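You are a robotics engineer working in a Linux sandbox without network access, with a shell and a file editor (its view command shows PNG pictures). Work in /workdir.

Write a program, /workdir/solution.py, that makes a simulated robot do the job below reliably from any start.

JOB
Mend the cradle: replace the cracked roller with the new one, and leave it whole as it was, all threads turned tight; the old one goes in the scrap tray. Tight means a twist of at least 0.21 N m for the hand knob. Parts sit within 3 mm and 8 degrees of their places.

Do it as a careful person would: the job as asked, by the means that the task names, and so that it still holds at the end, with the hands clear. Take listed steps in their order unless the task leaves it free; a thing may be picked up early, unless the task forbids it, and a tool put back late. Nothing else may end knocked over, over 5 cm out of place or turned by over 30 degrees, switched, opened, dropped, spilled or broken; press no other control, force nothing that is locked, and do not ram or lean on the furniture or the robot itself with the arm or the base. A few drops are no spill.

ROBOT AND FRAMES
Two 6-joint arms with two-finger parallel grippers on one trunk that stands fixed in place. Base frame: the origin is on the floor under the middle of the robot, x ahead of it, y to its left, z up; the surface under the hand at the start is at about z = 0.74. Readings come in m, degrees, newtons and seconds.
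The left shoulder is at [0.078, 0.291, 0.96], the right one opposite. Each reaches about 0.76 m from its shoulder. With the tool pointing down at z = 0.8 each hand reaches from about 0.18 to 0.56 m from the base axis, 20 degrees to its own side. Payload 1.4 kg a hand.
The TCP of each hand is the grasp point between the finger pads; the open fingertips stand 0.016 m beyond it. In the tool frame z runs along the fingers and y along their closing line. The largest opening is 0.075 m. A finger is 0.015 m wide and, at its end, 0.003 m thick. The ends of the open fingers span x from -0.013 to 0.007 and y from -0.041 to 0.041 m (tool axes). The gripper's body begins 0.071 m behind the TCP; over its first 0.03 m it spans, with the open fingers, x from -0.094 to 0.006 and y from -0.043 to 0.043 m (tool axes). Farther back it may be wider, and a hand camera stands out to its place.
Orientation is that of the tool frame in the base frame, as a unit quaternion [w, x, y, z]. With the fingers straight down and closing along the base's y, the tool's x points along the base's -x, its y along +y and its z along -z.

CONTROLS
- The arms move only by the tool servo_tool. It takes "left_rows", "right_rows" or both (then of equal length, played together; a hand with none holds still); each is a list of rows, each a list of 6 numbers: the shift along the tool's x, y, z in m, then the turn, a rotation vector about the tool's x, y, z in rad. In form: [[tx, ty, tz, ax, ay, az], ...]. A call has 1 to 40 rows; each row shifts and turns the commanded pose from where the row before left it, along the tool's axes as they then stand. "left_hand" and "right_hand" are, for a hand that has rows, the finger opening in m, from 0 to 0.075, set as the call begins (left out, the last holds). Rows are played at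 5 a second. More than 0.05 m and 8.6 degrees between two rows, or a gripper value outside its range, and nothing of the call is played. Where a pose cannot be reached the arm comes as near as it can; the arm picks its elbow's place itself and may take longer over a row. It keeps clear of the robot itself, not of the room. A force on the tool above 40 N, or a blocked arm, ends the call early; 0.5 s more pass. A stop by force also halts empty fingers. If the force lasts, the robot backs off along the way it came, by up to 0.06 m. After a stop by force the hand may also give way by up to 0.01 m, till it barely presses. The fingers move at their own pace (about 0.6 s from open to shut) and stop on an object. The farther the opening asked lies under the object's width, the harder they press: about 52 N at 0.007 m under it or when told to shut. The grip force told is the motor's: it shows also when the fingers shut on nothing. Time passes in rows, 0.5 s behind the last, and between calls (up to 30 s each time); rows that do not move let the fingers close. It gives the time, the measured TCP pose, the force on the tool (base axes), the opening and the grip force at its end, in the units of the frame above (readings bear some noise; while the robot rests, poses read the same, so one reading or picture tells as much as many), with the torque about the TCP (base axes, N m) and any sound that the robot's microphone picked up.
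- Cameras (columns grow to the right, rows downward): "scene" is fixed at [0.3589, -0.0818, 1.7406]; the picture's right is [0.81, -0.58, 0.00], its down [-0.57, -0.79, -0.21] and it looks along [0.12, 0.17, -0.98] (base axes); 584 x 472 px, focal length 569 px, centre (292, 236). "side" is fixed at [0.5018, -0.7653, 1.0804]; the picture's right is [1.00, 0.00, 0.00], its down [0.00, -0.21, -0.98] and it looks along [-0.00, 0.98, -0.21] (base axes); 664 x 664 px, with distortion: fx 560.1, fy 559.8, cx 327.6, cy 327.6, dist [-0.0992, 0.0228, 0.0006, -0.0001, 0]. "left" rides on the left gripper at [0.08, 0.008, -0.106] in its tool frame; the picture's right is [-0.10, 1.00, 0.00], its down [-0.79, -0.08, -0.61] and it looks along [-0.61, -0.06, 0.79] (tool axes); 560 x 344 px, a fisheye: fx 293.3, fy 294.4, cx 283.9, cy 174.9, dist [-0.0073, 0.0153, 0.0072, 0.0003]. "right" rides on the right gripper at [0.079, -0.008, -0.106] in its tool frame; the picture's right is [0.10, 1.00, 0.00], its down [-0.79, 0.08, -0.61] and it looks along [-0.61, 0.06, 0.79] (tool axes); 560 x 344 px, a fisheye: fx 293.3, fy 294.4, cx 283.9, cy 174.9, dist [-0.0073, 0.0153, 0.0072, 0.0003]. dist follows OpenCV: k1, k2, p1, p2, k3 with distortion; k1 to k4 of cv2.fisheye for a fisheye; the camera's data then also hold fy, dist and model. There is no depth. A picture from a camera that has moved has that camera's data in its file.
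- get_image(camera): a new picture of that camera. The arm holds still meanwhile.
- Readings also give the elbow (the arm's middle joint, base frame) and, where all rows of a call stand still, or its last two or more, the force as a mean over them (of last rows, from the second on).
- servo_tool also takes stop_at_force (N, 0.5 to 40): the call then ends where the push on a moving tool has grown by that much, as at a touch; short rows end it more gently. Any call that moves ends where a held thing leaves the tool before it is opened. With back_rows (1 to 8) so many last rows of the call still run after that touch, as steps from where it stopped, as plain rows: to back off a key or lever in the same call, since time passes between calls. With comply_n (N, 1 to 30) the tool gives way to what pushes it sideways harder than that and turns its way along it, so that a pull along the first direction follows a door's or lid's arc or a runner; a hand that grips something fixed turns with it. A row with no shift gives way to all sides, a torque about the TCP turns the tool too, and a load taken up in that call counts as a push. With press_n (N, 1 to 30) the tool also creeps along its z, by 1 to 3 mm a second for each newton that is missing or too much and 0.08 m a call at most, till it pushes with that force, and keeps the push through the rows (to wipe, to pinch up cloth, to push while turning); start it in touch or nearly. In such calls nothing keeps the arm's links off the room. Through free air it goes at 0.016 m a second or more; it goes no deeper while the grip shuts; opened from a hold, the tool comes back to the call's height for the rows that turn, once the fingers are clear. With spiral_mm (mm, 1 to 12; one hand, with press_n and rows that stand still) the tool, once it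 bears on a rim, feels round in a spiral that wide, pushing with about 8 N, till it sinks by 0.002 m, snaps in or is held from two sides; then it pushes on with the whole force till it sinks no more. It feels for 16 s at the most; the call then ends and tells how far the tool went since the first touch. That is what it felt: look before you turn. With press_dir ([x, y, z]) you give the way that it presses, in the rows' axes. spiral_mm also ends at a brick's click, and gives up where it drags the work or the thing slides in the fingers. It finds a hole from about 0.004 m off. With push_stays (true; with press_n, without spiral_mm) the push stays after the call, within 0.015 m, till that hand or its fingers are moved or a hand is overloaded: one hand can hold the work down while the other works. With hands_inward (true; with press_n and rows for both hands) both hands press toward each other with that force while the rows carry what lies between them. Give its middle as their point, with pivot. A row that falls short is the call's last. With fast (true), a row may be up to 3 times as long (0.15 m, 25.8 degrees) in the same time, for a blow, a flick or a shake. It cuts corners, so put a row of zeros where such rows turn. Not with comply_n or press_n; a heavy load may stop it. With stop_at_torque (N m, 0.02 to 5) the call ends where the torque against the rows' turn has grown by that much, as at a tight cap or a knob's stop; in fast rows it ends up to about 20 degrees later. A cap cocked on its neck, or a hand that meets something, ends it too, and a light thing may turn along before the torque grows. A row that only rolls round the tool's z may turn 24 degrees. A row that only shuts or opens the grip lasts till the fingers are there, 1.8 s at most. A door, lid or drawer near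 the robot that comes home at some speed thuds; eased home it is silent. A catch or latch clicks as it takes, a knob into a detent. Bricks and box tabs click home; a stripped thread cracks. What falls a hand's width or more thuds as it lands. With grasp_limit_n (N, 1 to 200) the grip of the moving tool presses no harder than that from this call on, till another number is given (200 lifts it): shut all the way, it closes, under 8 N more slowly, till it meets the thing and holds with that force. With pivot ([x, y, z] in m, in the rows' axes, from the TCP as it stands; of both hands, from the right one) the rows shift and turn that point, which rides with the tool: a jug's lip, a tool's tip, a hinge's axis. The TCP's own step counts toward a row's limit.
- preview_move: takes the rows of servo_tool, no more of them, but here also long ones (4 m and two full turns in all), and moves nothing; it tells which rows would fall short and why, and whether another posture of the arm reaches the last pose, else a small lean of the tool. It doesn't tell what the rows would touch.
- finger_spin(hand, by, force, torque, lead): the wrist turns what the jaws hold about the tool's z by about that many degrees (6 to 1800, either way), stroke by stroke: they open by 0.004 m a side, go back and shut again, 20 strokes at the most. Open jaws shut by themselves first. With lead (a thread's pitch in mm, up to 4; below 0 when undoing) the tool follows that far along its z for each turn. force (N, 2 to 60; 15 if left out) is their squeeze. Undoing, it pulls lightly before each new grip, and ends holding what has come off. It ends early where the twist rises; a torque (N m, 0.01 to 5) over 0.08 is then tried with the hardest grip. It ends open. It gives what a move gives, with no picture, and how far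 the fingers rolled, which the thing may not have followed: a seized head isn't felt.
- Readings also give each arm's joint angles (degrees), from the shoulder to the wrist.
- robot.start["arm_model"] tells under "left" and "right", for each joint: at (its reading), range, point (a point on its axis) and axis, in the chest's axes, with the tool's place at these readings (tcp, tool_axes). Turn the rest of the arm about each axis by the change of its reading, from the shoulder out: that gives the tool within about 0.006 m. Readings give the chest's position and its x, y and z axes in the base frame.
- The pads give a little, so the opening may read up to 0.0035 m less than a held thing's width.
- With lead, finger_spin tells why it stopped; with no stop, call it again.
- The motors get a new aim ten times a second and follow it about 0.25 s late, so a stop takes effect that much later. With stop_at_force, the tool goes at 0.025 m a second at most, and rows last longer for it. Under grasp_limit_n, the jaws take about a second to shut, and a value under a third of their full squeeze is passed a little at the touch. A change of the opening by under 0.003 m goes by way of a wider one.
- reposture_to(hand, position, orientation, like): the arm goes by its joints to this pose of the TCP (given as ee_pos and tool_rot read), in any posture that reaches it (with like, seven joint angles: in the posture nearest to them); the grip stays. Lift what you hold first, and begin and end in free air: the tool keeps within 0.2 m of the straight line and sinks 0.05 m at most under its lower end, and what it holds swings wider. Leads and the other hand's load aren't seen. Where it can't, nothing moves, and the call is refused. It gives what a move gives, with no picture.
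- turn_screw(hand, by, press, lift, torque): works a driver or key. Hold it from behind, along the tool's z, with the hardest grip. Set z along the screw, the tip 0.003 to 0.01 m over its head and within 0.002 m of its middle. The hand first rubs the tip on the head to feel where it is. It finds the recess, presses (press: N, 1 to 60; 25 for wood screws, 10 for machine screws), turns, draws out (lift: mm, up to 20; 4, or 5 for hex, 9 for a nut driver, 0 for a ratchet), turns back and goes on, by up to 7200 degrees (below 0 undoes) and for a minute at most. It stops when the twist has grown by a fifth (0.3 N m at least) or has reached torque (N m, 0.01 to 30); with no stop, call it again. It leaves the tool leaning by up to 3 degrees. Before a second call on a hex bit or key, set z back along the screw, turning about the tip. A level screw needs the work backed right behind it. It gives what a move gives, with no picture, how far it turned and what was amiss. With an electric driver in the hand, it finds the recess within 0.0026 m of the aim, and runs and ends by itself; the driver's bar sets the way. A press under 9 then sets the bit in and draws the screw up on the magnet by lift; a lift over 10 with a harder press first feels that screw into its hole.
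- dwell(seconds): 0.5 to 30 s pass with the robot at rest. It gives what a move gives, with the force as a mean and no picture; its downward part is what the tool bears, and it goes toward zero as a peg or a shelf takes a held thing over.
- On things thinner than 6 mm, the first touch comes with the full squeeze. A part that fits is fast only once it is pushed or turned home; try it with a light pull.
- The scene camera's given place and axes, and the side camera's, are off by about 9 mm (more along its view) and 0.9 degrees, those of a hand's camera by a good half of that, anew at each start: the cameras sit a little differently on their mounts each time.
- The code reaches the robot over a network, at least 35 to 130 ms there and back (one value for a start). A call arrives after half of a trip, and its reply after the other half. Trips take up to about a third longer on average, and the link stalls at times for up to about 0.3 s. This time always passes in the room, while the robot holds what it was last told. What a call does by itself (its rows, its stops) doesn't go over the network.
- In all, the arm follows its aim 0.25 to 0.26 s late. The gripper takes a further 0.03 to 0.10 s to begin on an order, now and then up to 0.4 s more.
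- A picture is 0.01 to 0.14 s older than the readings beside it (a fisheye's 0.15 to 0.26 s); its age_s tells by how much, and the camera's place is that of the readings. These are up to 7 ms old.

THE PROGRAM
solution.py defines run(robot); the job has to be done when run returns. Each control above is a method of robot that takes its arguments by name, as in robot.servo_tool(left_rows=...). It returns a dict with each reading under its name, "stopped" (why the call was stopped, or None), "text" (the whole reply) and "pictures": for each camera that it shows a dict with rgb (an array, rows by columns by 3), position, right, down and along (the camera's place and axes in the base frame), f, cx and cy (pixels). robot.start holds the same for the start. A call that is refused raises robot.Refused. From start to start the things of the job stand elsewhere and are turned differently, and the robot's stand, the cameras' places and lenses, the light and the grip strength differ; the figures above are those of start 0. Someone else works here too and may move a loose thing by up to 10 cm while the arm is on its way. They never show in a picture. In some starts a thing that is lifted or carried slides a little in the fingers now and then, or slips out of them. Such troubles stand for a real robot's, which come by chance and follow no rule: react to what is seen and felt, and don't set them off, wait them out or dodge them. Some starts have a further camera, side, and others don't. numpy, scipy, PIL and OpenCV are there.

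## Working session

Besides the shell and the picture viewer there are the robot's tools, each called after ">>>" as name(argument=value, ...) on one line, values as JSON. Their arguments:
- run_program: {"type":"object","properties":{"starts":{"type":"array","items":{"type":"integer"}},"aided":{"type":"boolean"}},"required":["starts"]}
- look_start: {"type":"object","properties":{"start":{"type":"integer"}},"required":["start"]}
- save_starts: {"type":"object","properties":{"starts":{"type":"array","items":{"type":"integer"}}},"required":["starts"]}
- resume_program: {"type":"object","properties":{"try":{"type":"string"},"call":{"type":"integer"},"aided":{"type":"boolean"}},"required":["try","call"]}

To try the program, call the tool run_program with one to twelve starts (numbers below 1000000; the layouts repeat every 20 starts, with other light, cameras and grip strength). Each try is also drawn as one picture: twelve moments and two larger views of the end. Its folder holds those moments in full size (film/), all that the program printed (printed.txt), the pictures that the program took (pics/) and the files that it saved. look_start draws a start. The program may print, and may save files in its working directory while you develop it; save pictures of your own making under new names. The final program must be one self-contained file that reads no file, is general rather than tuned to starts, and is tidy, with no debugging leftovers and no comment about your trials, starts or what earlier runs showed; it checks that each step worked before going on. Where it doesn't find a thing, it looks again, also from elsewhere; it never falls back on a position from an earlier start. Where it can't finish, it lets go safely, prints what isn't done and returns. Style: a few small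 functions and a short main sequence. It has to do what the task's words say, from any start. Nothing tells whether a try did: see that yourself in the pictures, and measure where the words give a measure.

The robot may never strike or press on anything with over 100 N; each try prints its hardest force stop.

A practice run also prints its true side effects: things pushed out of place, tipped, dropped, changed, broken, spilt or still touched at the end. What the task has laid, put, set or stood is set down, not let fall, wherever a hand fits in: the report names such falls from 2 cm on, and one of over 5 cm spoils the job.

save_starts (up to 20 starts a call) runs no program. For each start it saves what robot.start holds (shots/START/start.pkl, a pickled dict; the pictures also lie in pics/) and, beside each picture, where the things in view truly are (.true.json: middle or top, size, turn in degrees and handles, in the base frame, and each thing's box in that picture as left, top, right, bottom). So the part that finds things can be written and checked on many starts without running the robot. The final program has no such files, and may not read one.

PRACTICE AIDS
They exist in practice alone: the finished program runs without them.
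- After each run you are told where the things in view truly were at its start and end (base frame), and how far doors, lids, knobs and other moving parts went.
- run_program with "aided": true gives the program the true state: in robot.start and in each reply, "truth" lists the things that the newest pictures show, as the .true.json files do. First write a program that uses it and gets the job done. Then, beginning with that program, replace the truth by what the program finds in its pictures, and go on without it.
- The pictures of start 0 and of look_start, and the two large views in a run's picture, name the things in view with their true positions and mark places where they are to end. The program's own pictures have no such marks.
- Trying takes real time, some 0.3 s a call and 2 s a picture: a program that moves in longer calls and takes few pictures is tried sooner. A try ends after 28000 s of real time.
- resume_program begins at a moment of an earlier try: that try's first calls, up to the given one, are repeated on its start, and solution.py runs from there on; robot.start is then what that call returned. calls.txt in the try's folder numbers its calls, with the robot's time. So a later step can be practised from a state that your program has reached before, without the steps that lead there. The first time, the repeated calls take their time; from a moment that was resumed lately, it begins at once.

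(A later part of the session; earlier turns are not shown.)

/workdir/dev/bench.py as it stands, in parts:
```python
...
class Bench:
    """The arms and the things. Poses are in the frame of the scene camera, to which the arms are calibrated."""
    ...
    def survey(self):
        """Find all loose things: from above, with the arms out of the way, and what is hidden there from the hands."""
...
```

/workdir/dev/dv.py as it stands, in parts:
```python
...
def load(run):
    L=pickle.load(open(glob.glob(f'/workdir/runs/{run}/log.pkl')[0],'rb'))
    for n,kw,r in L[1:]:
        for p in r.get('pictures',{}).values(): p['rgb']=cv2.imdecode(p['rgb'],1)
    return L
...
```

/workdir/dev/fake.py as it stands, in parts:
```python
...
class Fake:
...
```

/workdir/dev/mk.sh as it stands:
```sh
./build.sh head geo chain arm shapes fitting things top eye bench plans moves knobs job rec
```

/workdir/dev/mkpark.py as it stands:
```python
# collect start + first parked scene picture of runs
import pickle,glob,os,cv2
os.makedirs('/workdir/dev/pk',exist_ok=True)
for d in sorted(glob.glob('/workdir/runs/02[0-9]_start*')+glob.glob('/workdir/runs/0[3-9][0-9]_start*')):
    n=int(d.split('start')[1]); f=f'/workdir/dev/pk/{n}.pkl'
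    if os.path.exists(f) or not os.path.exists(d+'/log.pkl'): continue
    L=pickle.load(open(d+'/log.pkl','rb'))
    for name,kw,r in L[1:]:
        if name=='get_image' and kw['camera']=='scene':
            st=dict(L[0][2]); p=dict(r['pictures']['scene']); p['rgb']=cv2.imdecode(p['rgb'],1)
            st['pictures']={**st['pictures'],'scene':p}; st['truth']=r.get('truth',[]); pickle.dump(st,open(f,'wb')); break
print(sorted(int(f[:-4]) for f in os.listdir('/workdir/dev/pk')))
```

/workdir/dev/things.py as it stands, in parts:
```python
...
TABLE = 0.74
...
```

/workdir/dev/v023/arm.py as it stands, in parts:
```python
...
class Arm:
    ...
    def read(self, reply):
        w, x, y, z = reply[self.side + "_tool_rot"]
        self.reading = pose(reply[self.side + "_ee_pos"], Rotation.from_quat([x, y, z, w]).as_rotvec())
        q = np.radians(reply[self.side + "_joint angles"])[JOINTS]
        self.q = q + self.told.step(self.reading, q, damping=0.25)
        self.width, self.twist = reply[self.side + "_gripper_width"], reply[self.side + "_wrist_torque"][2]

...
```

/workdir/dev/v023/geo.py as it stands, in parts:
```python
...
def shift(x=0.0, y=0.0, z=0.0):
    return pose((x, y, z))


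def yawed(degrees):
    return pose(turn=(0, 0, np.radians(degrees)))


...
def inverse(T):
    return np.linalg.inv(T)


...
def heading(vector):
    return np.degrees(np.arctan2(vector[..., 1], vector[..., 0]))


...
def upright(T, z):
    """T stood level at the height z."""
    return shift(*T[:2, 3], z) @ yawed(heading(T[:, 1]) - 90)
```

View /workdir/v/a.png

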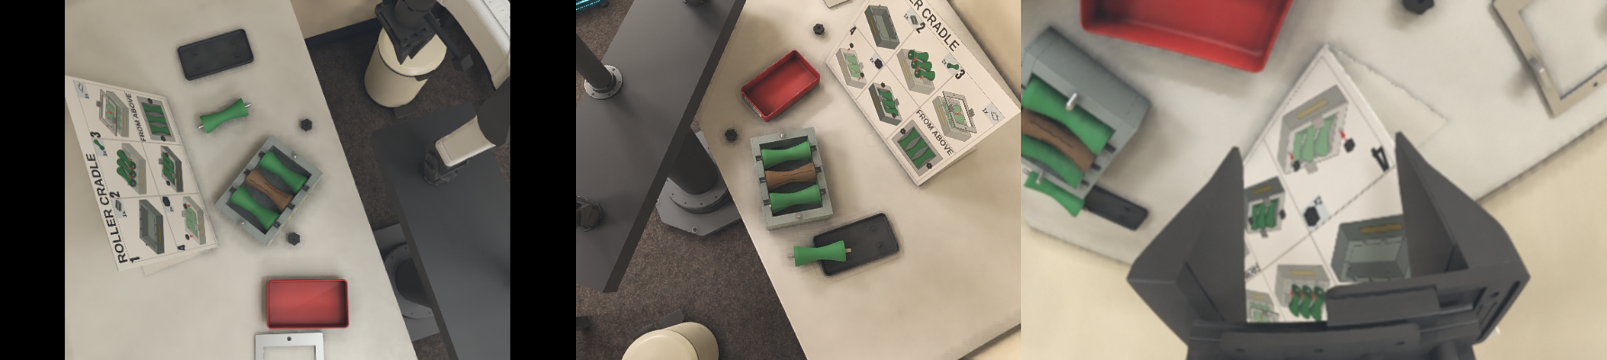

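```bash
cd /workdir/dev; ./mk.sh; python mkpark.py >/dev/null; cat > d10.py <<'E'
import sys,os
exec(open('/workdir/dev/fake.py').read().split("if __name__")[0])
say=lambda *a:None; versus=lambda *a:''
A=sorted(int(f[:-4]) for f in os.listdir('/workdir/dev/pk')); T={}
for i in A:
    for t in pickle.load(open(f'/workdir/dev/pk/{i}.pkl','rb'))['truth']:
        if t['name']=='roller leaflet': T[i%20]=t
for i in range(20):
    for f in glob.glob(f'/workdir/shots/{i}/pics/*.true.json'):
        d=json.load(open(f)); d=d['things'] if isinstance(d,dict) else d
        for t in d:
            if t['name']=='roller leaflet': T.setdefault(i,t)
print(next(iter(T.values())))
o=[]
for i in sorted(A,key=lambda i:(i%20,i))[int(sys.argv[1])::2]:
    F=Fake(i); b=Bench(F); seek=lambda *a:None; b.survey()
    if i%20 not in T: continue
    t=T[i%20]; tr=shift(*t['centre'][:2],TABLE)@yawed(t['yaw'])
    if not b.leaflet: o.append(f'{i}: none'); continue
    D=inverse(tr)@upright(b.leaflet[0].at,TABLE); o.append(f'{i}: {D[0,3]*1000:.0f},{D[1,3]*1000:.0f},{heading(D[:,0]):.0f}')
print(' | '.join(o))
E
export OMP_NUM_THREADS=1 OPENBLAS_NUM_THREADS=1; (python d10.py 0 > /tmp/o0 2>&1 &  python d10.py 1 > /tmp/o1 2>&1; wait); cat /tmp/o0 | cut -c1-900; tail -1 /tmp/o1; grep -h " laid " /workdir/runs/02[0137]_start*/notes.txt | sed -E 's/.*laid (.*) dz ([-0-9.]+).*/\2/' | sort -n | awk '{a[NR]=$1} END{print NR, a[1],a[int(NR*.05)],a[int(NR/2)],a[int(NR*.95)],a[NR-1],a[NR]}'
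```

```text
{'name': 'roller leaflet', 'centre': [0.681, 0.311, 0.873], 'size': [0.42, 0.193, 0.265], 'yaw': -36.0, 'tilt': 0, 'foot_top_z': [0.74, 1.005], 'box': [71, 217, 291, 434]}
201: -13,-127,1 | 22: -7,-115,0 | 222: -8,-106,-2 | 262: -11,-102,1 | 204: 4,-115,-1 | 25: -8,-120,-2 | 6: -17,-82,-7 | 46: -14,-90,-11 | 8: -14,-108,-1 | 208: 2,-96,1 | 10: 8,-101,1 | 210: -1,-102,-1 | 31: -19,-121,1 | 34: -2,-114,-1 | 15: -18,-108,-1 | 19: -6,-83,-1
21: -9,-139,-0 | 2: -7,-100,1 | 202: -4,-112,-1 | 242: -4,-112,-0 | 4: -15,-100,-6 | 5: -11,-102,0 | 205: 8,-108,2 | 26: -128,28,-14 | 206: -33,-81,-12 | 28: 11,-98,-6 | 30: -7,-117,-0 | 11: -8,-110,0 | 211: 3,-127,2 | 214: -2,-110,-0 | 215: 13,-108,0 | 219: -28,-123,-0
181 -8.4 -5.5 0.1 6.4 9.1 9.8
```

```bash
cd /workdir/dev && wc -l head.py geo.py chain.py arm.py shapes.py fitting.py things.py top.py eye.py bench.py plans.py moves.py knobs.py job.py rec.py; ls /workdir; cat mk.sh build.sh
```

```text
   10 head.py
   48 geo.py
   61 chain.py
  189 arm.py
  119 shapes.py
  160 fitting.py
  138 things.py
   91 top.py
   88 eye.py
  146 bench.py
  106 plans.py
  267 moves.py
  152 knobs.py
  165 job.py
   66 rec.py
 1806 total
dev
pics
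runs
shots
solution.py
start0
v
./build.sh head geo chain arm shapes fitting things top eye bench plans moves knobs job rec
#!/bin/bash
cd /workdir/dev; cat $(for f in "$@"; do echo $f.py; done) > ../solution.py; python -c "import ast;ast.parse(open('../solution.py').read())"
python lint.py
```

```bash
cd /workdir/dev && cat head.py geo.py chain.py arm.py
```

```text
from contextlib import suppress
from dataclasses import dataclass, replace
from itertools import accumulate, combinations, product

import cv2
import numpy as np
from scipy import ndimage, optimize
from scipy.spatial.transform import Rotation

UP = np.array([0.0, 0.0, 1.0])

# ------------------------------------------------------------------ poses

def pose(xyz=(0, 0, 0), turn=(0, 0, 0)):
    """4x4 pose from a place and a rotation vector."""
    T = np.eye(4)
    T[:3, :3] = cv2.Rodrigues(np.array(turn, float))[0]
    T[:3, 3] = xyz
    return T


def shift(x=0.0, y=0.0, z=0.0):
    return pose((x, y, z))


def yawed(degrees):
    return pose(turn=(0, 0, np.radians(degrees)))


def pointing(towards, tilt=0.0, lean=0.0):
    """A tool that points down, tilted about its closing line towards a heading and leant sideways (degrees)."""
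    return yawed(towards) @ pose(turn=np.radians([lean, -tilt, 0])) @ np.diag([-1.0, 1, -1, 1])


def inverse(T):
    return np.linalg.inv(T)


def rotvec(T):
    return Rotation.from_matrix(T[..., :3, :3].reshape(-1, 3, 3)).as_rotvec().reshape(T.shape[:-2] + (3,))


def apply(T, points):
    return np.asarray(points) @ np.swapaxes(T[..., :3, :3], -1, -2) + (T[:3, 3] if T.ndim == 2 else T[..., None, :3, 3])


def heading(vector):
    return np.degrees(np.arctan2(vector[..., 1], vector[..., 0]))


def unit(v):
    return v / np.maximum(np.linalg.norm(v, axis=-1, keepdims=True), 1e-12)


def upright(T, z):
    """T stood level at the height z."""
    return shift(*T[:2, 3], z) @ yawed(heading(T[:, 1]) - 90)


# ------------------------------------------------------------------ kinematics

JOINTS = [0, 1, 3, 4, 5, 6]


class Chain:
    """An arm's kinematics, for one posture or many at once."""

    def __init__(self, start, side):
        model, chest = start["arm_model"][side], np.array(start["chest position"])
        self.rest, self.limits = np.radians(model["at"])[JOINTS], np.radians(model["range"])[JOINTS].T + [[0.07], [-0.07]]
        self.limits[0, 2] = np.radians(29)     # short of the straight elbow
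        self.axes, self.points = unit(np.array(model["axis"])[JOINTS]), np.array(model["point"])[JOINTS] + chest
        self.base, self.tool = np.eye(4), pose(model["tcp"] + chest, rotvec(np.array(model["tool_axes"]).T))
        self.twists = np.zeros((6, 4, 4))
        self.twists[:, :3, :3] = np.cross(np.eye(3), self.axes[:, None])
        self.twists[:, :3, 3] = np.cross(self.points, self.axes)

    def links(self, q):
        """The motion of each link from where it is in the model's posture."""
        angle = (q - self.rest)[..., None, None]
        turns = np.eye(4) + np.sin(angle) * self.twists + (1 - np.cos(angle)) * (self.twists @ self.twists)
        return np.stack(list(accumulate(np.moveaxis(turns, -3, 0), np.matmul, initial=self.base))[1:], axis=-3)

    def forward(self, q):
        return self.links(q)[..., 5, :, :] @ self.tool

    def azimuth(self, T):
        return heading(T[..., :3, 3] - self.points[0])

    def linearise(self, T, q):
        """What the tool is short of the pose T, as a shift and a turn, and each joint's effect on the tool."""
        links = self.links(q)
        now = links[..., 5, :, :] @ self.tool
        axes, points = (np.einsum("...jab,jb->...ja", links[..., :3, :3], v) for v in (self.axes, self.points))
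        rates = np.concatenate([np.cross(axes, now[..., None, :3, 3] - points - links[..., :3, 3]), axes], axis=-1)
        return np.concatenate([(T - now)[..., :3, 3], rotvec(T @ inverse(now))], axis=-1), rates

    def step(self, T, q, damping):
        """The small change of the posture q that brings the tool nearer to the pose T."""
        miss, rates = (x * np.repeat([1, 0.2], 3) for x in self.linearise(T, q))
        return np.linalg.solve(rates @ rates.T + damping ** 2 * np.eye(6), rates @ miss)

    def solve(self, T, q=None, beyond=0.0):
        """The postures that come nearest to the tool poses T, and whether they reach them. Out of reach, the
        orientation gives way first."""
        if q is None:
            q = np.radians([0, 40, 80, 50, 90, 0] + np.multiply.outer(self.azimuth(T), np.eye(6)[0] * self.axes[0, 2]))
        low, high = self.limits + [[-beyond], [beyond]]
        weight = np.repeat([1, 0.05], 3)
        for _ in range(14):
            miss, rates = (x * weight for x in self.linearise(T, q))
            if abs(miss).max() < 1e-6:
                break
            for _ in range(2):
                step = np.linalg.solve(rates @ np.swapaxes(rates, -1, -2) + 2e-6 * np.eye(6), rates @ miss[..., None])[..., 0]
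                rates = rates * ~((q <= low) & (step < 0) | (q >= high) & (step > 0))[..., None]
            q = np.clip(q + step / np.maximum(1, abs(step).max(-1, keepdims=True) / 0.5), low, high)
        return q, abs(miss).max(-1) < 2e-4


# ------------------------------------------------------------------ moving a soft arm

BACKLASH = np.radians([0.22, 0.11, 0.06, 0.14, 0.15, 0.08])  # how far a moving joint trails its own reading
OPEN = 0.075


class Trouble(Exception):
    """A step did not go as it should."""


class Arm:
    """An arm whose joints trail their command and read a few degrees off. `told` is the arm as it reads and
    `true` the arm as its camera shows it to be; `aim` is the commanded posture and `q` the one that is read."""

    def __init__(self, robot, side):
        self.robot, self.side = robot, side
        self.told, self.true = Chain(robot.start, side), Chain(robot.start, side)
        self.read(robot.start)
        self.aim, self.offset, self.unladen = self.q, np.zeros(6), np.zeros(6)
        self.opening, self.parked = OPEN, False
        self.mount = inverse(View(robot.start["pictures"][side]).pose) @ self.reading

    def read(self, reply):
        w, x, y, z = reply[self.side + "_tool_rot"]
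        self.reading = pose(reply[self.side + "_ee_pos"], Rotation.from_quat([x, y, z, w]).as_rotvec())
        q = np.radians(reply[self.side + "_joint angles"])[JOINTS]
        self.q = q + self.told.step(self.reading, q, damping=0.25)
        self.width, self.twist = reply[self.side + "_gripper_width"], reply[self.side + "_wrist_torque"][2]

    @property
    def lead(self):
        """How far each joint's command has to be ahead to move it; the shoulder's grows with its load."""
        reach = np.linalg.norm((apply(self.reading, [-0.04, 0, -0.13]) - self.told.points[0])[:2])
        return np.radians([0.4, 0.4 + 2.9 * reach, 1.1, 1.3, 1.05, 1.0])

    @property
    def slack(self):
        return np.clip(self.aim - self.offset - self.q, -self.lead, self.lead)

    @property
    def posture(self):
        return self.q - BACKLASH * self.slack / self.lead

    @property
    def pose(self):
        return self.true.forward(self.posture)

    def rows(self, before, after, pace):
        """Tool steps from one posture to another, slow enough for the shoulder and the elbow not to swing."""
        for count in range(1 + int(abs(after - before)[:3].max() / np.radians(4.5)), 400):
            poses = self.told.forward(np.linspace(before, after, count + 1))
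            steps = inverse(poses[:-1]) @ poses[1:]
            rows = np.c_[steps[:, :3, 3], rotvec(steps)]
            if (np.linalg.norm(rows.reshape(-1, 2, 3), axis=2) < [0.04, np.radians(pace)]).all():
                return rows.round(7).tolist()

    def play(self, aims, opening=None, pace=8.0, **options):
        """Command these postures in turn, at up to pace degrees a row."""
        aims = np.clip(aims, *(self.told.limits + [[-0.055], [0.055]]))
        rows = [row for before, aim in zip([self.aim, *aims], aims) for row in self.rows(before, aim, pace)]
        if opening is not None:
            self.opening = options[self.side + "_hand"] = opening
        if pace > 8.5:
            options["fast"] = True
        self.aim, self.parked = aims[-1], False
        for first in range(0, len(rows), 40):
            reply = self.robot.servo_tool(**{self.side + "_rows": rows[first:first + 40]}, **options)
            self.read(reply)
            if reply["stopped"] or "out of reach" in reply["text"]:
                self.hold()
                say("   short", np.degrees(aims[-1] - self.q))  #D
                if reply["stopped"] or abs(aims[-1] - self.q).max() > np.radians(8):
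                    raise Trouble(f"the {self.side} arm {reply['stopped'] or 'fell short'}")
                return

    def still(self):
        """Wait till the arm swings no more."""
        for _ in range(10):
            before = self.reading
            self.read(self.robot.dwell(seconds=0.5))
            if np.linalg.norm(self.reading - before) < 0.002:
                return

    def command(self, aim):
        """Command a posture outright: rows only step on from the last command, which the robot changes when it
        stops or keeps clear of itself."""
        self.aim = np.clip(aim, *self.told.limits)
        T = self.told.forward(self.aim)
        with suppress(self.robot.Refused):
            self.read(self.robot.reposture_to(hand=self.side, position=T[:3, 3].tolist(),
                                              orientation=np.roll(Rotation.from_matrix(T[:3, :3]).as_quat(), 1).tolist(),
                                              like=np.degrees(np.insert(self.aim, 2, 0)).tolist()))

    def hold(self):
        self.command(self.q + self.offset)

    def follow(self, postures, **options):
        """Go through these postures with each joint's command ahead by its friction."""
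        lead, slack, aims = self.lead, self.slack, [self.aim] * ("opening" in options)
        for index, (before, after) in enumerate(zip([self.posture, *postures], postures)):
            slack = np.clip(slack + 30 * (after - before), -lead, lead)
            aims += [posture + self.offset + slack * (1 + BACKLASH / lead) for posture in (before, after)[index > 0:]]
        self.play(aims, **options)

    def postures(self, poses, near=None):
        """The postures for a path of tool poses, each next to the one before."""
        return list(accumulate(poses, lambda q, T: self.true.solve(T, q, beyond=0.03)[0],
                               initial=self.q if near is None else near))[1:]

    def line(self, T, step=0.012):
        """The postures on a straight line to the tool pose T."""
        start = self.pose
        way, turn = T[:3, 3] - start[:3, 3], rotvec(inverse(start) @ T)
        count = int(max(np.linalg.norm(way) / step, np.linalg.norm(turn) / 0.1)) + 1
        return self.postures([shift(*way * s) @ start @ pose(turn=turn * s) for s in np.arange(1, count + 1) / count])

    def nudge(self, q, way, turns=(0, 0, 0)):
        """The change of the posture q that shifts the TCP a little way while joints 1, 3 and 6 turn as given."""
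        rates, change = self.true.linearise(np.eye(4), q)[1][:, :3], np.zeros(6)
        change[[0, 2, 5]] = np.radians(turns)
        rest = rates[[1, 3, 4]]
        change[[1, 3, 4]] = np.linalg.solve(rest @ rest.T + 2e-4 * np.eye(3), rest @ (way - change @ rates))
        return change

    def land(self, T, within=0.002, lever=0.02, tries=4):
        """Come down to the tool pose T in free air, till points a lever away from the TCP are near enough. The
        joints always come in the same way, so what friction then leaves over is the same each time, and is learnt."""
        via = self.line(shift(z=0.006) @ T)
        goal = self.postures([T], via[-1])[0]
        run_up, offsets, miss = self.nudge(goal, -0.006 * UP, (0.4, 0.4, 1.0)), (self.offset, self.unladen), np.inf
        for count in range(1, tries + 5):
            self.follow([*via[:-1], *(goal - run_up * rest for rest in (1, 1, 0.5, 0.15, 0, 0))])
            self.offset = np.clip(self.offset + 0.6 * self.true.step(T, self.posture, damping=0.02), -0.07, 0.07)
            if self.opening:
                self.unladen = self.offset
            short, rates = self.true.linearise(T, self.posture)
            via, before, miss = [], miss, np.linalg.norm(short * [1, 1, 0.5, lever / 2, lever / 2, lever])
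            say("      land", err(self.pose, T), "q3 %.0f" % np.degrees(self.q[2]))  #D
            if miss < within or count >= tries and max(miss, -short[2]) < 0.007:
                return
            if miss > max(0.01, 1.3 * before) or (offsets[0] - self.offset) @ rates[:, 2] > 0.017:
                break
        self.offset, self.unladen = offsets
        raise Trouble(f"something is in the way of the {self.side} hand")

    def settle(self, depth):
        """Go on down, by depth at most, till something bears the hand."""
        heights = [np.inf, self.pose[2, 3]]
        while len(heights) < 4 + depth / 0.005:
            step = self.nudge(self.q, -0.0025 * UP)
            self.play([self.aim + step, self.aim + 2 * step])
            heights.append(self.pose[2, 3])
            if heights[-3] - heights[-1] < 0.003:
                break
        say("      sink", -np.diff(heights[1:]) * 1000)  #D

    def feel_for_hole(self):
        """Press straight down and feel round in a spiral till what the fingers hold sinks in."""
        self.read(self.robot.servo_tool(**{self.side + "_rows": [[0] * 6] * 3}, press_n=6, spiral_mm=4,
                                        press_dir=(-self.pose[2, :3]).tolist()))
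        say("      spiral", REC.last["stopped"], [x for x in REC.last["text"].split("\n") if ":" not in x[:26] or "spiral" in x or "touch" in x])  #D
        self.hold()

    def rise(self, height, step=0.006):
        self.follow(self.line(shift(z=height) @ self.pose, step))

    def pull(self, least=0.0):
        """Whether what the fingers hold follows a light pull, from no lower than a height, and goes on following.
        If it does not, the pull is eased."""
        self.still()
        start = shift(z=max(least - self.pose[2, 3], 0)) @ self.pose
        for height, enough in ((0.008, 0.0028), (0.015, 0.0055), (0.026, 0.012)):
            self.follow(self.line(shift(z=height) @ start, 0.004))
            self.still()
            say("   pull %.1f" % ((self.pose[2, 3] - start[2, 3]) * 1000))  #D
            if self.pose[2, 3] < start[2, 3] + enough:
                self.follow(self.line(start, 0.004))
                return False
        return True

    def grip(self, opening):
        self.play([self.aim] * 2, opening)

    def release(self, opening):
        """Stop pushing on, or bearing, what the fingers hold, and open them."""
        slack, self.offset = self.slack, self.unladen
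        self.play([self.q + self.offset + 0.5 * slack])
        self.grip(opening)
```

```bash
cd /workdir/dev && cat shapes.py fitting.py things.py
```

```text
# ------------------------------------------------------------------ shapes
# A shape has a bounding box, tells which points it holds, and gives its outline as seen from an eye:
# points on it, with the outward direction square to the line of sight.

def rectangle(x, y):
    return np.array([[x, -y], [x, y], [-x, y], [-x, -y]])


def circle(radius, count=24):
    angle = np.arange(count) * 2 * np.pi / count
    return np.c_[np.cos(angle), np.sin(angle)] * np.reshape(radius, (-1, 1))


def along_edges(corners, spacing):
    """Evenly spread points on a polyline, and its direction at each."""
    points, tangents = [], []
    for a, b in zip(corners[:-1], corners[1:]):
        count = int(np.ceil(np.linalg.norm(b - a) / spacing))
        points.append(a + np.outer((np.arange(count) + 0.5) / count, b - a))
        tangents.append(np.tile(unit(b - a), (count, 1)))
    return np.vstack(points), np.vstack(tangents)


def outward(points, tangents, away, eye):
    normal = unit(np.cross(tangents, points - eye))
    return normal * np.sign((normal * away).sum(1, keepdims=True))


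class Prism:
    """An upright prism. Its rim runs anticlockwise, that of a hole in it clockwise."""

    def __init__(self, rims, low, high, spacing=0.003, top_only=False):
        flat = np.vstack(rims)
        self.box = np.array([[*flat.min(0), low], [*flat.max(0), high]])
        self.mask = np.zeros(np.ptp(flat, axis=0).__mul__(2000).astype(int)[::-1] + 2, np.uint8)
        cv2.fillPoly(self.mask, [np.round((rim - flat.min(0)) * 2000).astype(np.int32) for rim in rims], 1)
        edges = [along_edges(np.pad(np.vstack([rim, rim[:1]]), ((0, 0), (0, 1))), spacing) for rim in rims]
        self.points, self.tangents = (np.vstack(x) for x in zip(*edges))
        self.top_only = top_only

    def holds(self, points):
        i = np.round((points[..., :2] - self.box[0, :2]) * 2000).astype(int)
        return self.mask[i[..., 1].clip(0, self.mask.shape[0] - 1), i[..., 0].clip(0, self.mask.shape[1] - 1)] > 0

    def outline(self, eye):
        side = np.cross(self.tangents, UP)
        facing = ((eye - self.points) * side).sum(1) > 0
        found = []
        for z, cap in ((self.box[1, 2], 1), (self.box[0, 2], -1)):
            on_rim = facing != (cap * (eye[2] - z) > 0)
            if self.top_only:
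                on_rim = np.full(len(side), cap > 0)
            points = self.points[on_rim] + z * UP
            away = side[on_rim] + (0 if self.top_only else cap * UP)
            found.append((points, outward(points, self.tangents[on_rim], away, eye)))
        return tuple(np.vstack(x) for x in zip(*found))


class Spool:
    """A roller's waisted body, about the y axis."""
    half, end, waist = 0.0578, 0.0235, 0.0137
    box = np.array([[-end, -half, -end], [end, half, end]])

    def radius(self, y):
        u = (y / self.half) ** 2
        return self.waist + (self.end - self.waist) * u + u * (1 - u) * (0.0076 + 0.0026 * u)

    def slope(self, y):
        return (self.radius(y + 1e-5) - self.radius(y - 1e-5)) / 2e-5

    def holds(self, points):
        return np.hypot(points[..., 0], points[..., 2]) < self.radius(points[..., 1])

    def outline(self, eye):
        y = np.tile(np.linspace(-0.96, 0.96, 30) * self.half, 2)
        graze = (self.radius(y) + self.slope(y) * (eye[1] - y)) / np.hypot(eye[0], eye[2])
        angle = np.arctan2(eye[2], eye[0]) + np.repeat([1, -1], 30) * np.arccos(graze.clip(-1, 1))
        flank = np.c_[self.radius(y) * np.cos(angle), y, self.radius(y) * np.sin(angle)]
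        found = [(flank[abs(graze) < 1], unit(np.c_[np.cos(angle), -self.slope(y), np.sin(angle)])[abs(graze) < 1])]
        spokes = np.insert(circle(1, 40), 1, 0, axis=1)
        for cap in (-1, 1):
            rim = spokes * self.end + [0, cap * self.half, 0]
            side = spokes - [0, self.slope(cap * self.half), 0]
            on_rim = (((eye - rim) * side).sum(1) > 0) != (cap * eye[1] > self.half)
            normals = outward(rim, np.cross(spokes, [0, 1, 0]), side + [0, 2 * cap, 0], eye)
            found.append((rim[on_rim], normals[on_rim]))
        return tuple(np.vstack(x) for x in zip(*found))


class Finger:
    """The finger on the tool's +y (side 1) or -y side (-1); its pad lies in the plane y = 0."""
    EDGE = np.array([[-38.2, 0, -30], [-22.7, 0, -5], [-6.2, 0, 16], [5.5, 0, 16], [5.5, 2.75, 16],
                     [8.2, 5.96, -14.3], [9.3, 15.3, -40]]) / 1000

    def __init__(self, side):
        self.side = side
        self.box = np.sort([[-0.09, -0.002 * side, -0.07], [0.011, 0.034 * side, 0.018]], axis=0)

    def holds(self, points):
        x, y, z = np.moveaxis(points, -1, 0)
        return (x > 0.72 * z - 0.022) & (y * self.side < np.interp(z, [-0.06, -0.014, 0.016], [0.028, 0.008, 0.005]))

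    def outline(self, eye):
        points, tangents = along_edges(self.EDGE * [1, self.side, 1], 0.0025)
        return points, unit(np.cross(tangents, points - eye)) * self.side


def hides(shape, points, eye):
    """Which of the points the shape hides from the eye."""
    ray = eye - points
    ray = np.where(abs(ray) < 1e-9, 1e-9, ray)
    walls = (shape.box[:, None] - points) / ray
    enter, leave = walls.min(0).max(1).clip(0, None), walls.max(0).min(1).clip(None, 1)
    hidden = enter < leave
    steps = enter[hidden, None] + np.outer((leave - enter)[hidden], np.linspace(0.02, 0.98, 24))
    hidden[hidden] = shape.holds(points[hidden, None] + steps[..., None] * ray[hidden, None]).any(1)
    return hidden


# ------------------------------------------------------------------ pictures and outline fitting

@dataclass
class Part:
    """A shape at its place in a model. paint names the channel in which it stands out (None: it only hides
    others); play is how far it may lie from that place (m, m, m, degrees, degrees, degrees). A part that is
    not solid hides nothing."""
    shape: object
    at: np.ndarray
    paint: str = None
    play: tuple = (0, 0, 0, 0, 0, 0)
    solid: bool = True


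def placed(T, parts, **changes):
    return [replace(part, at=T @ part.at, **changes) for part in parts]


class View:
    """A picture: its lens, the camera's pose, white-balanced channels and the parts that stand in the way."""

    def __init__(self, picture):
        self.pose, self.hiding = shift(*picture["position"]), []
        self.pose[:3, :3] = Rotation.from_matrix(np.c_[picture["right"], picture["down"], picture["along"]]).as_matrix()
        self.focal = np.array([picture["f"], picture.get("fy", picture["f"])])
        self.centre = np.array([picture["cx"], picture["cy"]])
        self.fisheye = np.r_[picture["dist"][::-1], 1] if picture.get("model") == "fisheye" else None
        self.rgb = cv2.GaussianBlur(picture["rgb"].astype(np.float32), (0, 0), 0.8)
        value = self.rgb.max(2)
        pale = (value >= np.percentile(value, 55)) & (np.ptp(self.rgb, axis=2) < 0.25 * value)
        self.rgb /= np.median(self.rgb[pale], axis=0) if pale.sum() > 1000 else np.percentile(value, 80)
        r, g, b = np.moveaxis(self.rgb, -1, 0)
        self.channels = {"dark": -self.rgb.max(2), "light": self.rgb.min(2), "any": self.rgb.mean(2),
                         "green": 2 * g - r - b, "brown": 2 * np.minimum(r - g, g - b), "red": 2 * r - g - b}

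    def mask(self, paint):
        """Which pixels have this paint; "any" stands for those on an edge."""
        r, g, b = np.moveaxis(self.rgb / (self.rgb.max(2, keepdims=True) + 0.05), -1, 0)
        if paint == "any":
            slopes = np.gradient(np.log(cv2.GaussianBlur(self.rgb, (0, 0), 0.8) + 0.1), axis=(0, 1))
            return np.hypot(*slopes).max(2) > 0.016
        reddish = g - b < 0.35 * (r - g)
        return {"green": g - np.maximum(r, b) > 0.15, "red": (r - g > 0.18) & reddish,
                "brown": (r - b > 0.17) & (r - g > 0.09) & ~reddish, "dark": self.rgb.max(2) < 0.62}[paint]

    def pixels(self, points):
        """Pixel of each point of the camera's frame."""
        off = np.linalg.norm(points[..., :2], axis=-1, keepdims=True) + 1e-12
        angle = np.arctan2(off, points[..., 2:]).clip(0, 1.45)
        spread = np.tan(angle) if self.fisheye is None else angle * np.polyval(self.fisheye, angle ** 2)
        return points[..., :2] / off * spread * self.focal + self.centre

    def sample(self, image, points):
        """The image's values at a 2D array of points of the camera's frame; NaN outside the picture."""
        uv = self.pixels(points).astype(np.float32)
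        return cv2.remap(image, uv, None, cv2.INTER_LINEAR, borderValue=(np.nan,) * 4)

    def edges(self, paint, points, normals, reach):
        """How many pixels outward of each outline point an edge lies, and how much it counts (0 to 1)."""
        steps = np.arange(-reach - 1.5, reach + 1.6, 0.5)
        pixel = np.linalg.norm(points, axis=1) / self.focal[0]
        profile = self.sample(self.channels[paint], points[:, None] + normals[:, None] * np.outer(pixel, steps)[..., None])
        drop = np.nan_to_num(profile[:, :-2] - profile[:, 2:])
        drop = 3 * abs(drop) if paint == "any" else drop
        best = np.argmax((drop * np.exp(-0.5 * (steps[1:-1] / reach) ** 2))[:, 1:-1], axis=1) + 1
        a, b, c = (drop[np.arange(len(points)), best + i] for i in (-1, 0, 1))
        fine = np.clip(0.5 * (a - c) / np.minimum(a - 2 * b + c, -1e-6), -1, 1)
        return steps[best + 1] + 0.5 * fine, np.clip((b - 0.015) / 0.06, 0, 1)


def visible_outline(view, part, others):
    """The outline points of a part (camera frame) that are in the picture and hidden by nothing."""
    points, normals = part.shape.outline(inverse(part.at)[:3, 3])
    points, normals = apply(part.at, points), normals @ part.at[:3, :3].T
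    uv = view.pixels(points)
    seen = (uv > 4).all(1) & (uv < np.array(view.rgb.shape[1::-1]) - 5).all(1)
    points, normals = points[seen], normals[seen]
    seen = np.ones(len(points), bool)
    for other in others:
        back = inverse(other.at)
        for side in () if not other.solid else (1,) if other is part else (1, -1):
            probe = points + side * 0.0012 * normals - 0.003 * unit(points)
            seen &= ~hides(other.shape, apply(back, probe), back[:3, 3])
    return points[seen], normals[seen]


def coarse_turn(view, parts, hiding, span):
    """The turn of the camera, up to span pixels, that best lays the parts' outlines on their colours."""
    grid = np.mgrid[-span:span + 1:3, -span:span + 1:3].reshape(2, -1).T
    score = -0.002 * np.linalg.norm(grid, axis=1)
    for part in parts:
        if part.paint not in (None, "any"):
            points, normals = visible_outline(view, part, parts + hiding)
            across = normals * np.linalg.norm(points, axis=1, keepdims=True) * 3 / view.focal[0]
            if len(points):
                inner, outer = (cv2.remap(view.channels[part.paint], (view.pixels(points + s * across) + grid[:, None])
                                          .astype(np.float32), None, cv2.INTER_LINEAR, borderValue=np.nan) for s in (-1, 1))
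                score += np.nan_to_num(inner - outer).clip(-0.25, 0.25).sum(1)
    du, dv = grid[np.argmax(score)] / view.focal
    return pose(turn=(-dv, du, 0))


def twist_rows(T, points, normals):
    """How the outline moves outward for a small shift and turn along the axes of T."""
    return np.c_[normals @ T[:3, :3], np.cross(points - T[:3, 3], normals) @ T[:3, :3]]


def as_radians(play):
    return np.r_[play[:3], np.radians(play[3:])]


@dataclass
class Fit:
    pose: np.ndarray    # of the model
    parts: list         # with their places in the model as found
    match: list         # for each part, the share of its visible outline that lies on an edge
    seen: list          # for each part, the number of visible outline points

    def share(self):
        return np.dot(self.match, self.seen) / max(sum(self.seen), 40)


def fit(view, expected, parts, doubt, span=0, reaches=(10, 7, 5, 3, 2, 2)):
    """Lay a model's outline on the picture's edges, about as far as doubt from its expected pose."""
    start, hiding = inverse(view.pose) @ expected, placed(inverse(view.pose), view.hiding)
    scale = np.concatenate([as_radians(doubt)] + [as_radians(part.play) for part in parts])
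    x = np.zeros(len(scale))
    if span:
        moved = inverse(start) @ coarse_turn(view, placed(start, parts), hiding, span) @ start
        x[:6] = np.r_[moved[:3, 3], rotvec(moved)] / np.where(scale[:6] > 0, scale[:6], np.inf)

    def posed():
        twists = (x * scale).reshape(-1, 2, 3)
        return start @ pose(*twists[0]), [replace(p, at=p.at @ pose(*t)) for p, t in zip(parts, twists[1:])]

    for reach in reaches:
        T, now = posed()
        in_camera = placed(T, now)
        rows, gaps, weights, match, seen = [np.zeros((0, len(x)))], [[]], [[]], [0.0] * len(parts), [0] * len(parts)
        for i, part in enumerate(in_camera):
            points, normals = visible_outline(view, part, in_camera + hiding) if part.paint else ((), ())
            if len(points):
                gap, weight = view.edges(part.paint, points, normals, reach)
                row = np.zeros((len(points), len(x)))
                row[:, :6] = twist_rows(T, points, normals)
                row[:, 6 * i + 6:6 * i + 12] = twist_rows(part.at, points, normals)
                rows.append(row * scale * view.focal[0] / np.linalg.norm(points, axis=1, keepdims=True))
                gaps.append(gap)
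                weights.append(weight)
                match[i], seen[i] = np.mean((abs(gap) < 1.3) & (weight > 0.15)), len(points)
        rows, gaps, weights = np.vstack(rows), np.concatenate(gaps), np.concatenate(weights)
        step = np.zeros(len(x))
        for width in (reach, reach / 2, reach / 3, reach / 4):
            w = weights / (1 + ((gaps - rows @ step) / width) ** 2) ** 2 / (0.5 * reach) ** 2
            step = np.linalg.solve(rows.T * w @ rows + np.eye(len(x)), rows.T * w @ gaps - x)
        x += step
    T, now = posed()
    return Fit(view.pose @ T, now, match, seen)


# ------------------------------------------------------------------ the things

TABLE = 0.74
AXLE, RIM, DECK, STUD = 0.0425, 0.052, 0.058, 0.071    # heights in the cradle: rollers, body, frame, studs
SLOTS, STUDS, TABS = (-0.056, 0.0, 0.056), (-0.102, 0.102), (-0.074, 0.074)
PITCH, THREAD = 0.00125, 0.007                          # of the studs; the length that a knob runs on
ROLLS = (0, -15, 15, -30, 30, -42, 42, -54, 54)        # of the hand about a roller's axis
SPOOL, FINGERS = Spool(), (Finger(1), Finger(-1))
PALM = Prism([rectangle(0.06, 0.06) - [0.052, 0]], -0.2, -0.06)
LOBES = Prism([circle(0.0144 + 0.0014 * np.cos(np.arange(36) * np.pi / 3), 36)], 0.0053, 0.0158, spacing=0.0015)
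HUB = Prism([circle(0.0078, 24)], 0, 0.0053)
KNOB = [Part(LOBES, np.eye(4), "dark", (0, 0, 0, 0, 0, 20)), Part(HUB, np.eye(4), "dark")]
PLATE = Prism([rectangle(0.114, 0.08), rectangle(0.0858, 0.0613)[::-1]], 0, 0.006, top_only=True)
WINDOW = Prism([rectangle(0.0858, 0.0613)[::-1]], 0, 0.006, top_only=True)
TAB = Prism([rectangle(0.018, 0.012)], -0.004, 0.004)
WALLS = Prism([rectangle(0.112, 0.0798), rectangle(0.092, 0.0605)[::-1]], 0, RIM, top_only=True)
PIN = Prism([circle(0.004, 8)], RIM, STUD)
TRAY = Prism([rectangle(0.055, 0.095)], 0.012, 0.035)
CARD = Prism([rectangle(0.24, 0.15) + [0, 0.15]], -0.15, 0)
SLAB = Prism([rectangle(0.16, 0.42)], -0.06, 0, spacing=0.01)
BODY = [Part(Prism([rectangle(0.17, 0.431)], 0.785, 0.9), np.eye(4))] + [     # what the robot keeps its hands out of
    Part(Prism([rectangle(0.065, 0.065)], 0.9, 1.0), shift(0.078, y)) for y in (-0.291, 0.291)]


@dataclass(eq=False)
class Thing:
    """A thing, and its pose `at` in the frame of its holder: the cradle, an arm or (None) the room."""
    name: str
    parts: list
    height: float               # of its origin, when it lies on the table
    doubt: tuple                # how far from its expected pose a hand's camera may find it
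    grasps: np.ndarray = None   # tool poses in its frame, and how awkward each is
    awkward: object = 0.0
    opening: float = OPEN       # of the fingers round it, and on it
    width: tuple = None
    turns: np.ndarray = None    # the turns that leave it the same
    feet: tuple = None          # the points that go into the cradle, and their heights over their seats
    heights: tuple = None       # when it is clear of the cradle, and just short of going in
    guesses: list = ()          # other poses to try where it does not fit a picture
    at: np.ndarray = None
    holder: object = None
    fallen: bool = False        # since it was last seen to stand right

    @property
    def on_table(self):
        return self.pose[2, 3] < TABLE + self.height + 0.012

    @property
    def pose(self):
        return self.at if self.holder is None else self.holder.pose @ self.at

    def lose(self):
        self.at, self.holder, self.fallen = self.pose, None, True


def fingers(width, paint=None):
    return [Part(finger, shift(y=finger.side * width / 2), paint, solid=not paint) for finger in FINGERS]


def pinch(height, towards, tilt):
    """The tool pose whose pads meet at this height over the origin."""
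    return shift(z=height) @ pointing(towards, tilt) @ shift(0.001, 0, -0.008)


def knob_grasps(headings, tilts):
    return np.array([pinch(0.0135, towards, tilt) for tilt in tilts for towards in headings])


def rolled(degrees):
    return pose(turn=(0, np.radians(degrees), 0))


def roller(name, paint):
    ways = np.array(list(product(ROLLS, (0, -0.012, 0.012, -0.025, 0.025), (-90, 90), (0, -18, -9, 15, 25, 35, 44, 49, 54))))
    grasps = [shift(y=y) @ rolled(roll) @ pinch(0.003 if abs(roll) > 30 else -0.002, towards, tilt)
              for roll, y, towards, tilt in ways]
    turns = [yawed(end) @ rolled(roll) for end in (0, 180) for roll in range(-90, 91, 6)]
    return Thing(name, [Part(SPOOL, np.eye(4), paint, (0.0003, 0.001, 0, 0, 0, 0.2))], SPOOL.end,
                 (0.012, 0.012, 0.006, 6, 0, 6), np.array(grasps), (ways[:, 0] / 40) ** 2 + (ways[:, 1] / 0.02) ** 2,
                 0.046, (0.022, 0.043), np.array(turns), ((0, -0.07, 0), (0, 0.07, 0)), (0.04, 0.019),
                 [pose((0, 0, z), (np.radians(pitch), 0, 0)) for z in (0, -0.012, 0.012) for pitch in range(-26, 27, 13)])


def keeper_frame():
    grasps = [shift(y=y) @ pinch(0.0225, towards, tilt) for y in TABS for towards in (0, 180) for tilt in range(0, 41, 8)]
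    parts = [Part(PLATE, np.eye(4), "any")] + [Part(TAB, pose((0, y, 0.018), (np.pi / 2, 0, 0)), "any") for y in TABS]
    return Thing("keeper frame", parts, 0, (0.006, 0.006, 0.002, 0.5, 0.5, 3), np.array(grasps), 0, 0.022,
                 (0.004, 0.011), np.eye(4)[None], [(x, 0, 0) for x in STUDS], (0.029, 0.025),
                 [shift(*xy) for xy in circle(0.009, 8)])


def leanings():
    """The poses over the table in which a frame may have come to rest on other things."""
    turns = [pose(turn=(*axis, 0)) for tilt in (17, 28) for axis in circle(np.radians(tilt), 8)]
    return [np.eye(4), shift(z=0.058), *(shift(z=0.07) @ pose(turn=(*axis, 0)) for axis in circle(0.17, 4)),
            *(shift(z=-corners([Part(PLATE, turn)])[:, 2].min()) @ turn for turn in turns)]


def hand_knob():
    headings, tilts = range(0, 360, 15), np.arange(-35, 46, 5)
    return Thing("hand knob", KNOB, 0, (0.01, 0.01, 0.001, 0, 0, 0), knob_grasps(headings, tilts),
                 np.repeat(tilts < 0, len(headings)), 0.058, (0.024, 0.034), np.array([yawed(angle) for angle in range(0, 360, 10)]),
                 ((0.01, 0, 0), (-0.01, 0, 0)), (0.021, 0.018))


def scrap_tray():
    grasps = [shift(y=y) @ pinch(0.027, towards, tilt) for y in (-0.091, 0.091) for towards in (0, 180) for tilt in (0, 15)]
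    return Thing("scrap tray", [Part(TRAY, np.eye(4), "red", solid=False)], 0, (0.015, 0.015, 0.002, 0.5, 0.5, 6), np.array(grasps), 0, 0.035)


def hand_hull(width):
    """Points on the edges of the hand, its camera and the wrist, in the tool's frame."""
    lines = [[(0.01, 0, -0.11), (0.098, 0, -0.118), (0.098, 0, -0.095), (0.07, 0, -0.095)]]
    for side in (1, -1):
        inner, outer = side * width / 2, side * max(width / 2 + 0.032, 0.055)
        lines += [[(-0.065, inner, -0.056), (-0.007, inner, 0.016), (0.006, inner + side * 0.003, 0.016),
                   (0.008, inner + side * 0.006, -0.014), (0.01, inner + side * 0.032, -0.056), (0.01, outer, -0.1),
                   (0.035, side * 0.035, -0.12), (0.035, side * 0.035, -0.25)],
                  [(0.01, outer, -0.056), (-0.094, outer, -0.056), (-0.094, 0, -0.056), (-0.094, outer, -0.1),
                   (-0.06, side * 0.04, -0.25)],
                  [(0.098, side * 0.02, -0.095), (0.07, side * 0.02, -0.095)]]
    return np.vstack([p for line in lines for p in (line, along_edges(np.array(line), 0.025)[0])])


def distance(parts, points):
    """How far each set of points stays from the boxes of the parts."""
    gap = np.full(points.shape[:-2], np.inf)
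    for part in parts:
        local = apply(inverse(part.at), points)
        gap = np.minimum(gap, np.maximum(part.shape.box[0] - local, local - part.shape.box[1]).max(-1).min(-1))
    return gap


def corners(parts):
    """Points along the underside of these parts."""
    rims = [(part, np.array(list(product(*part.shape.box.T)))[[0, 2, 6, 4, 0]]) for part in parts]
    return np.vstack([apply(part.at, points) for part, rim in rims for points in (rim, along_edges(rim, 0.03)[0])])
```

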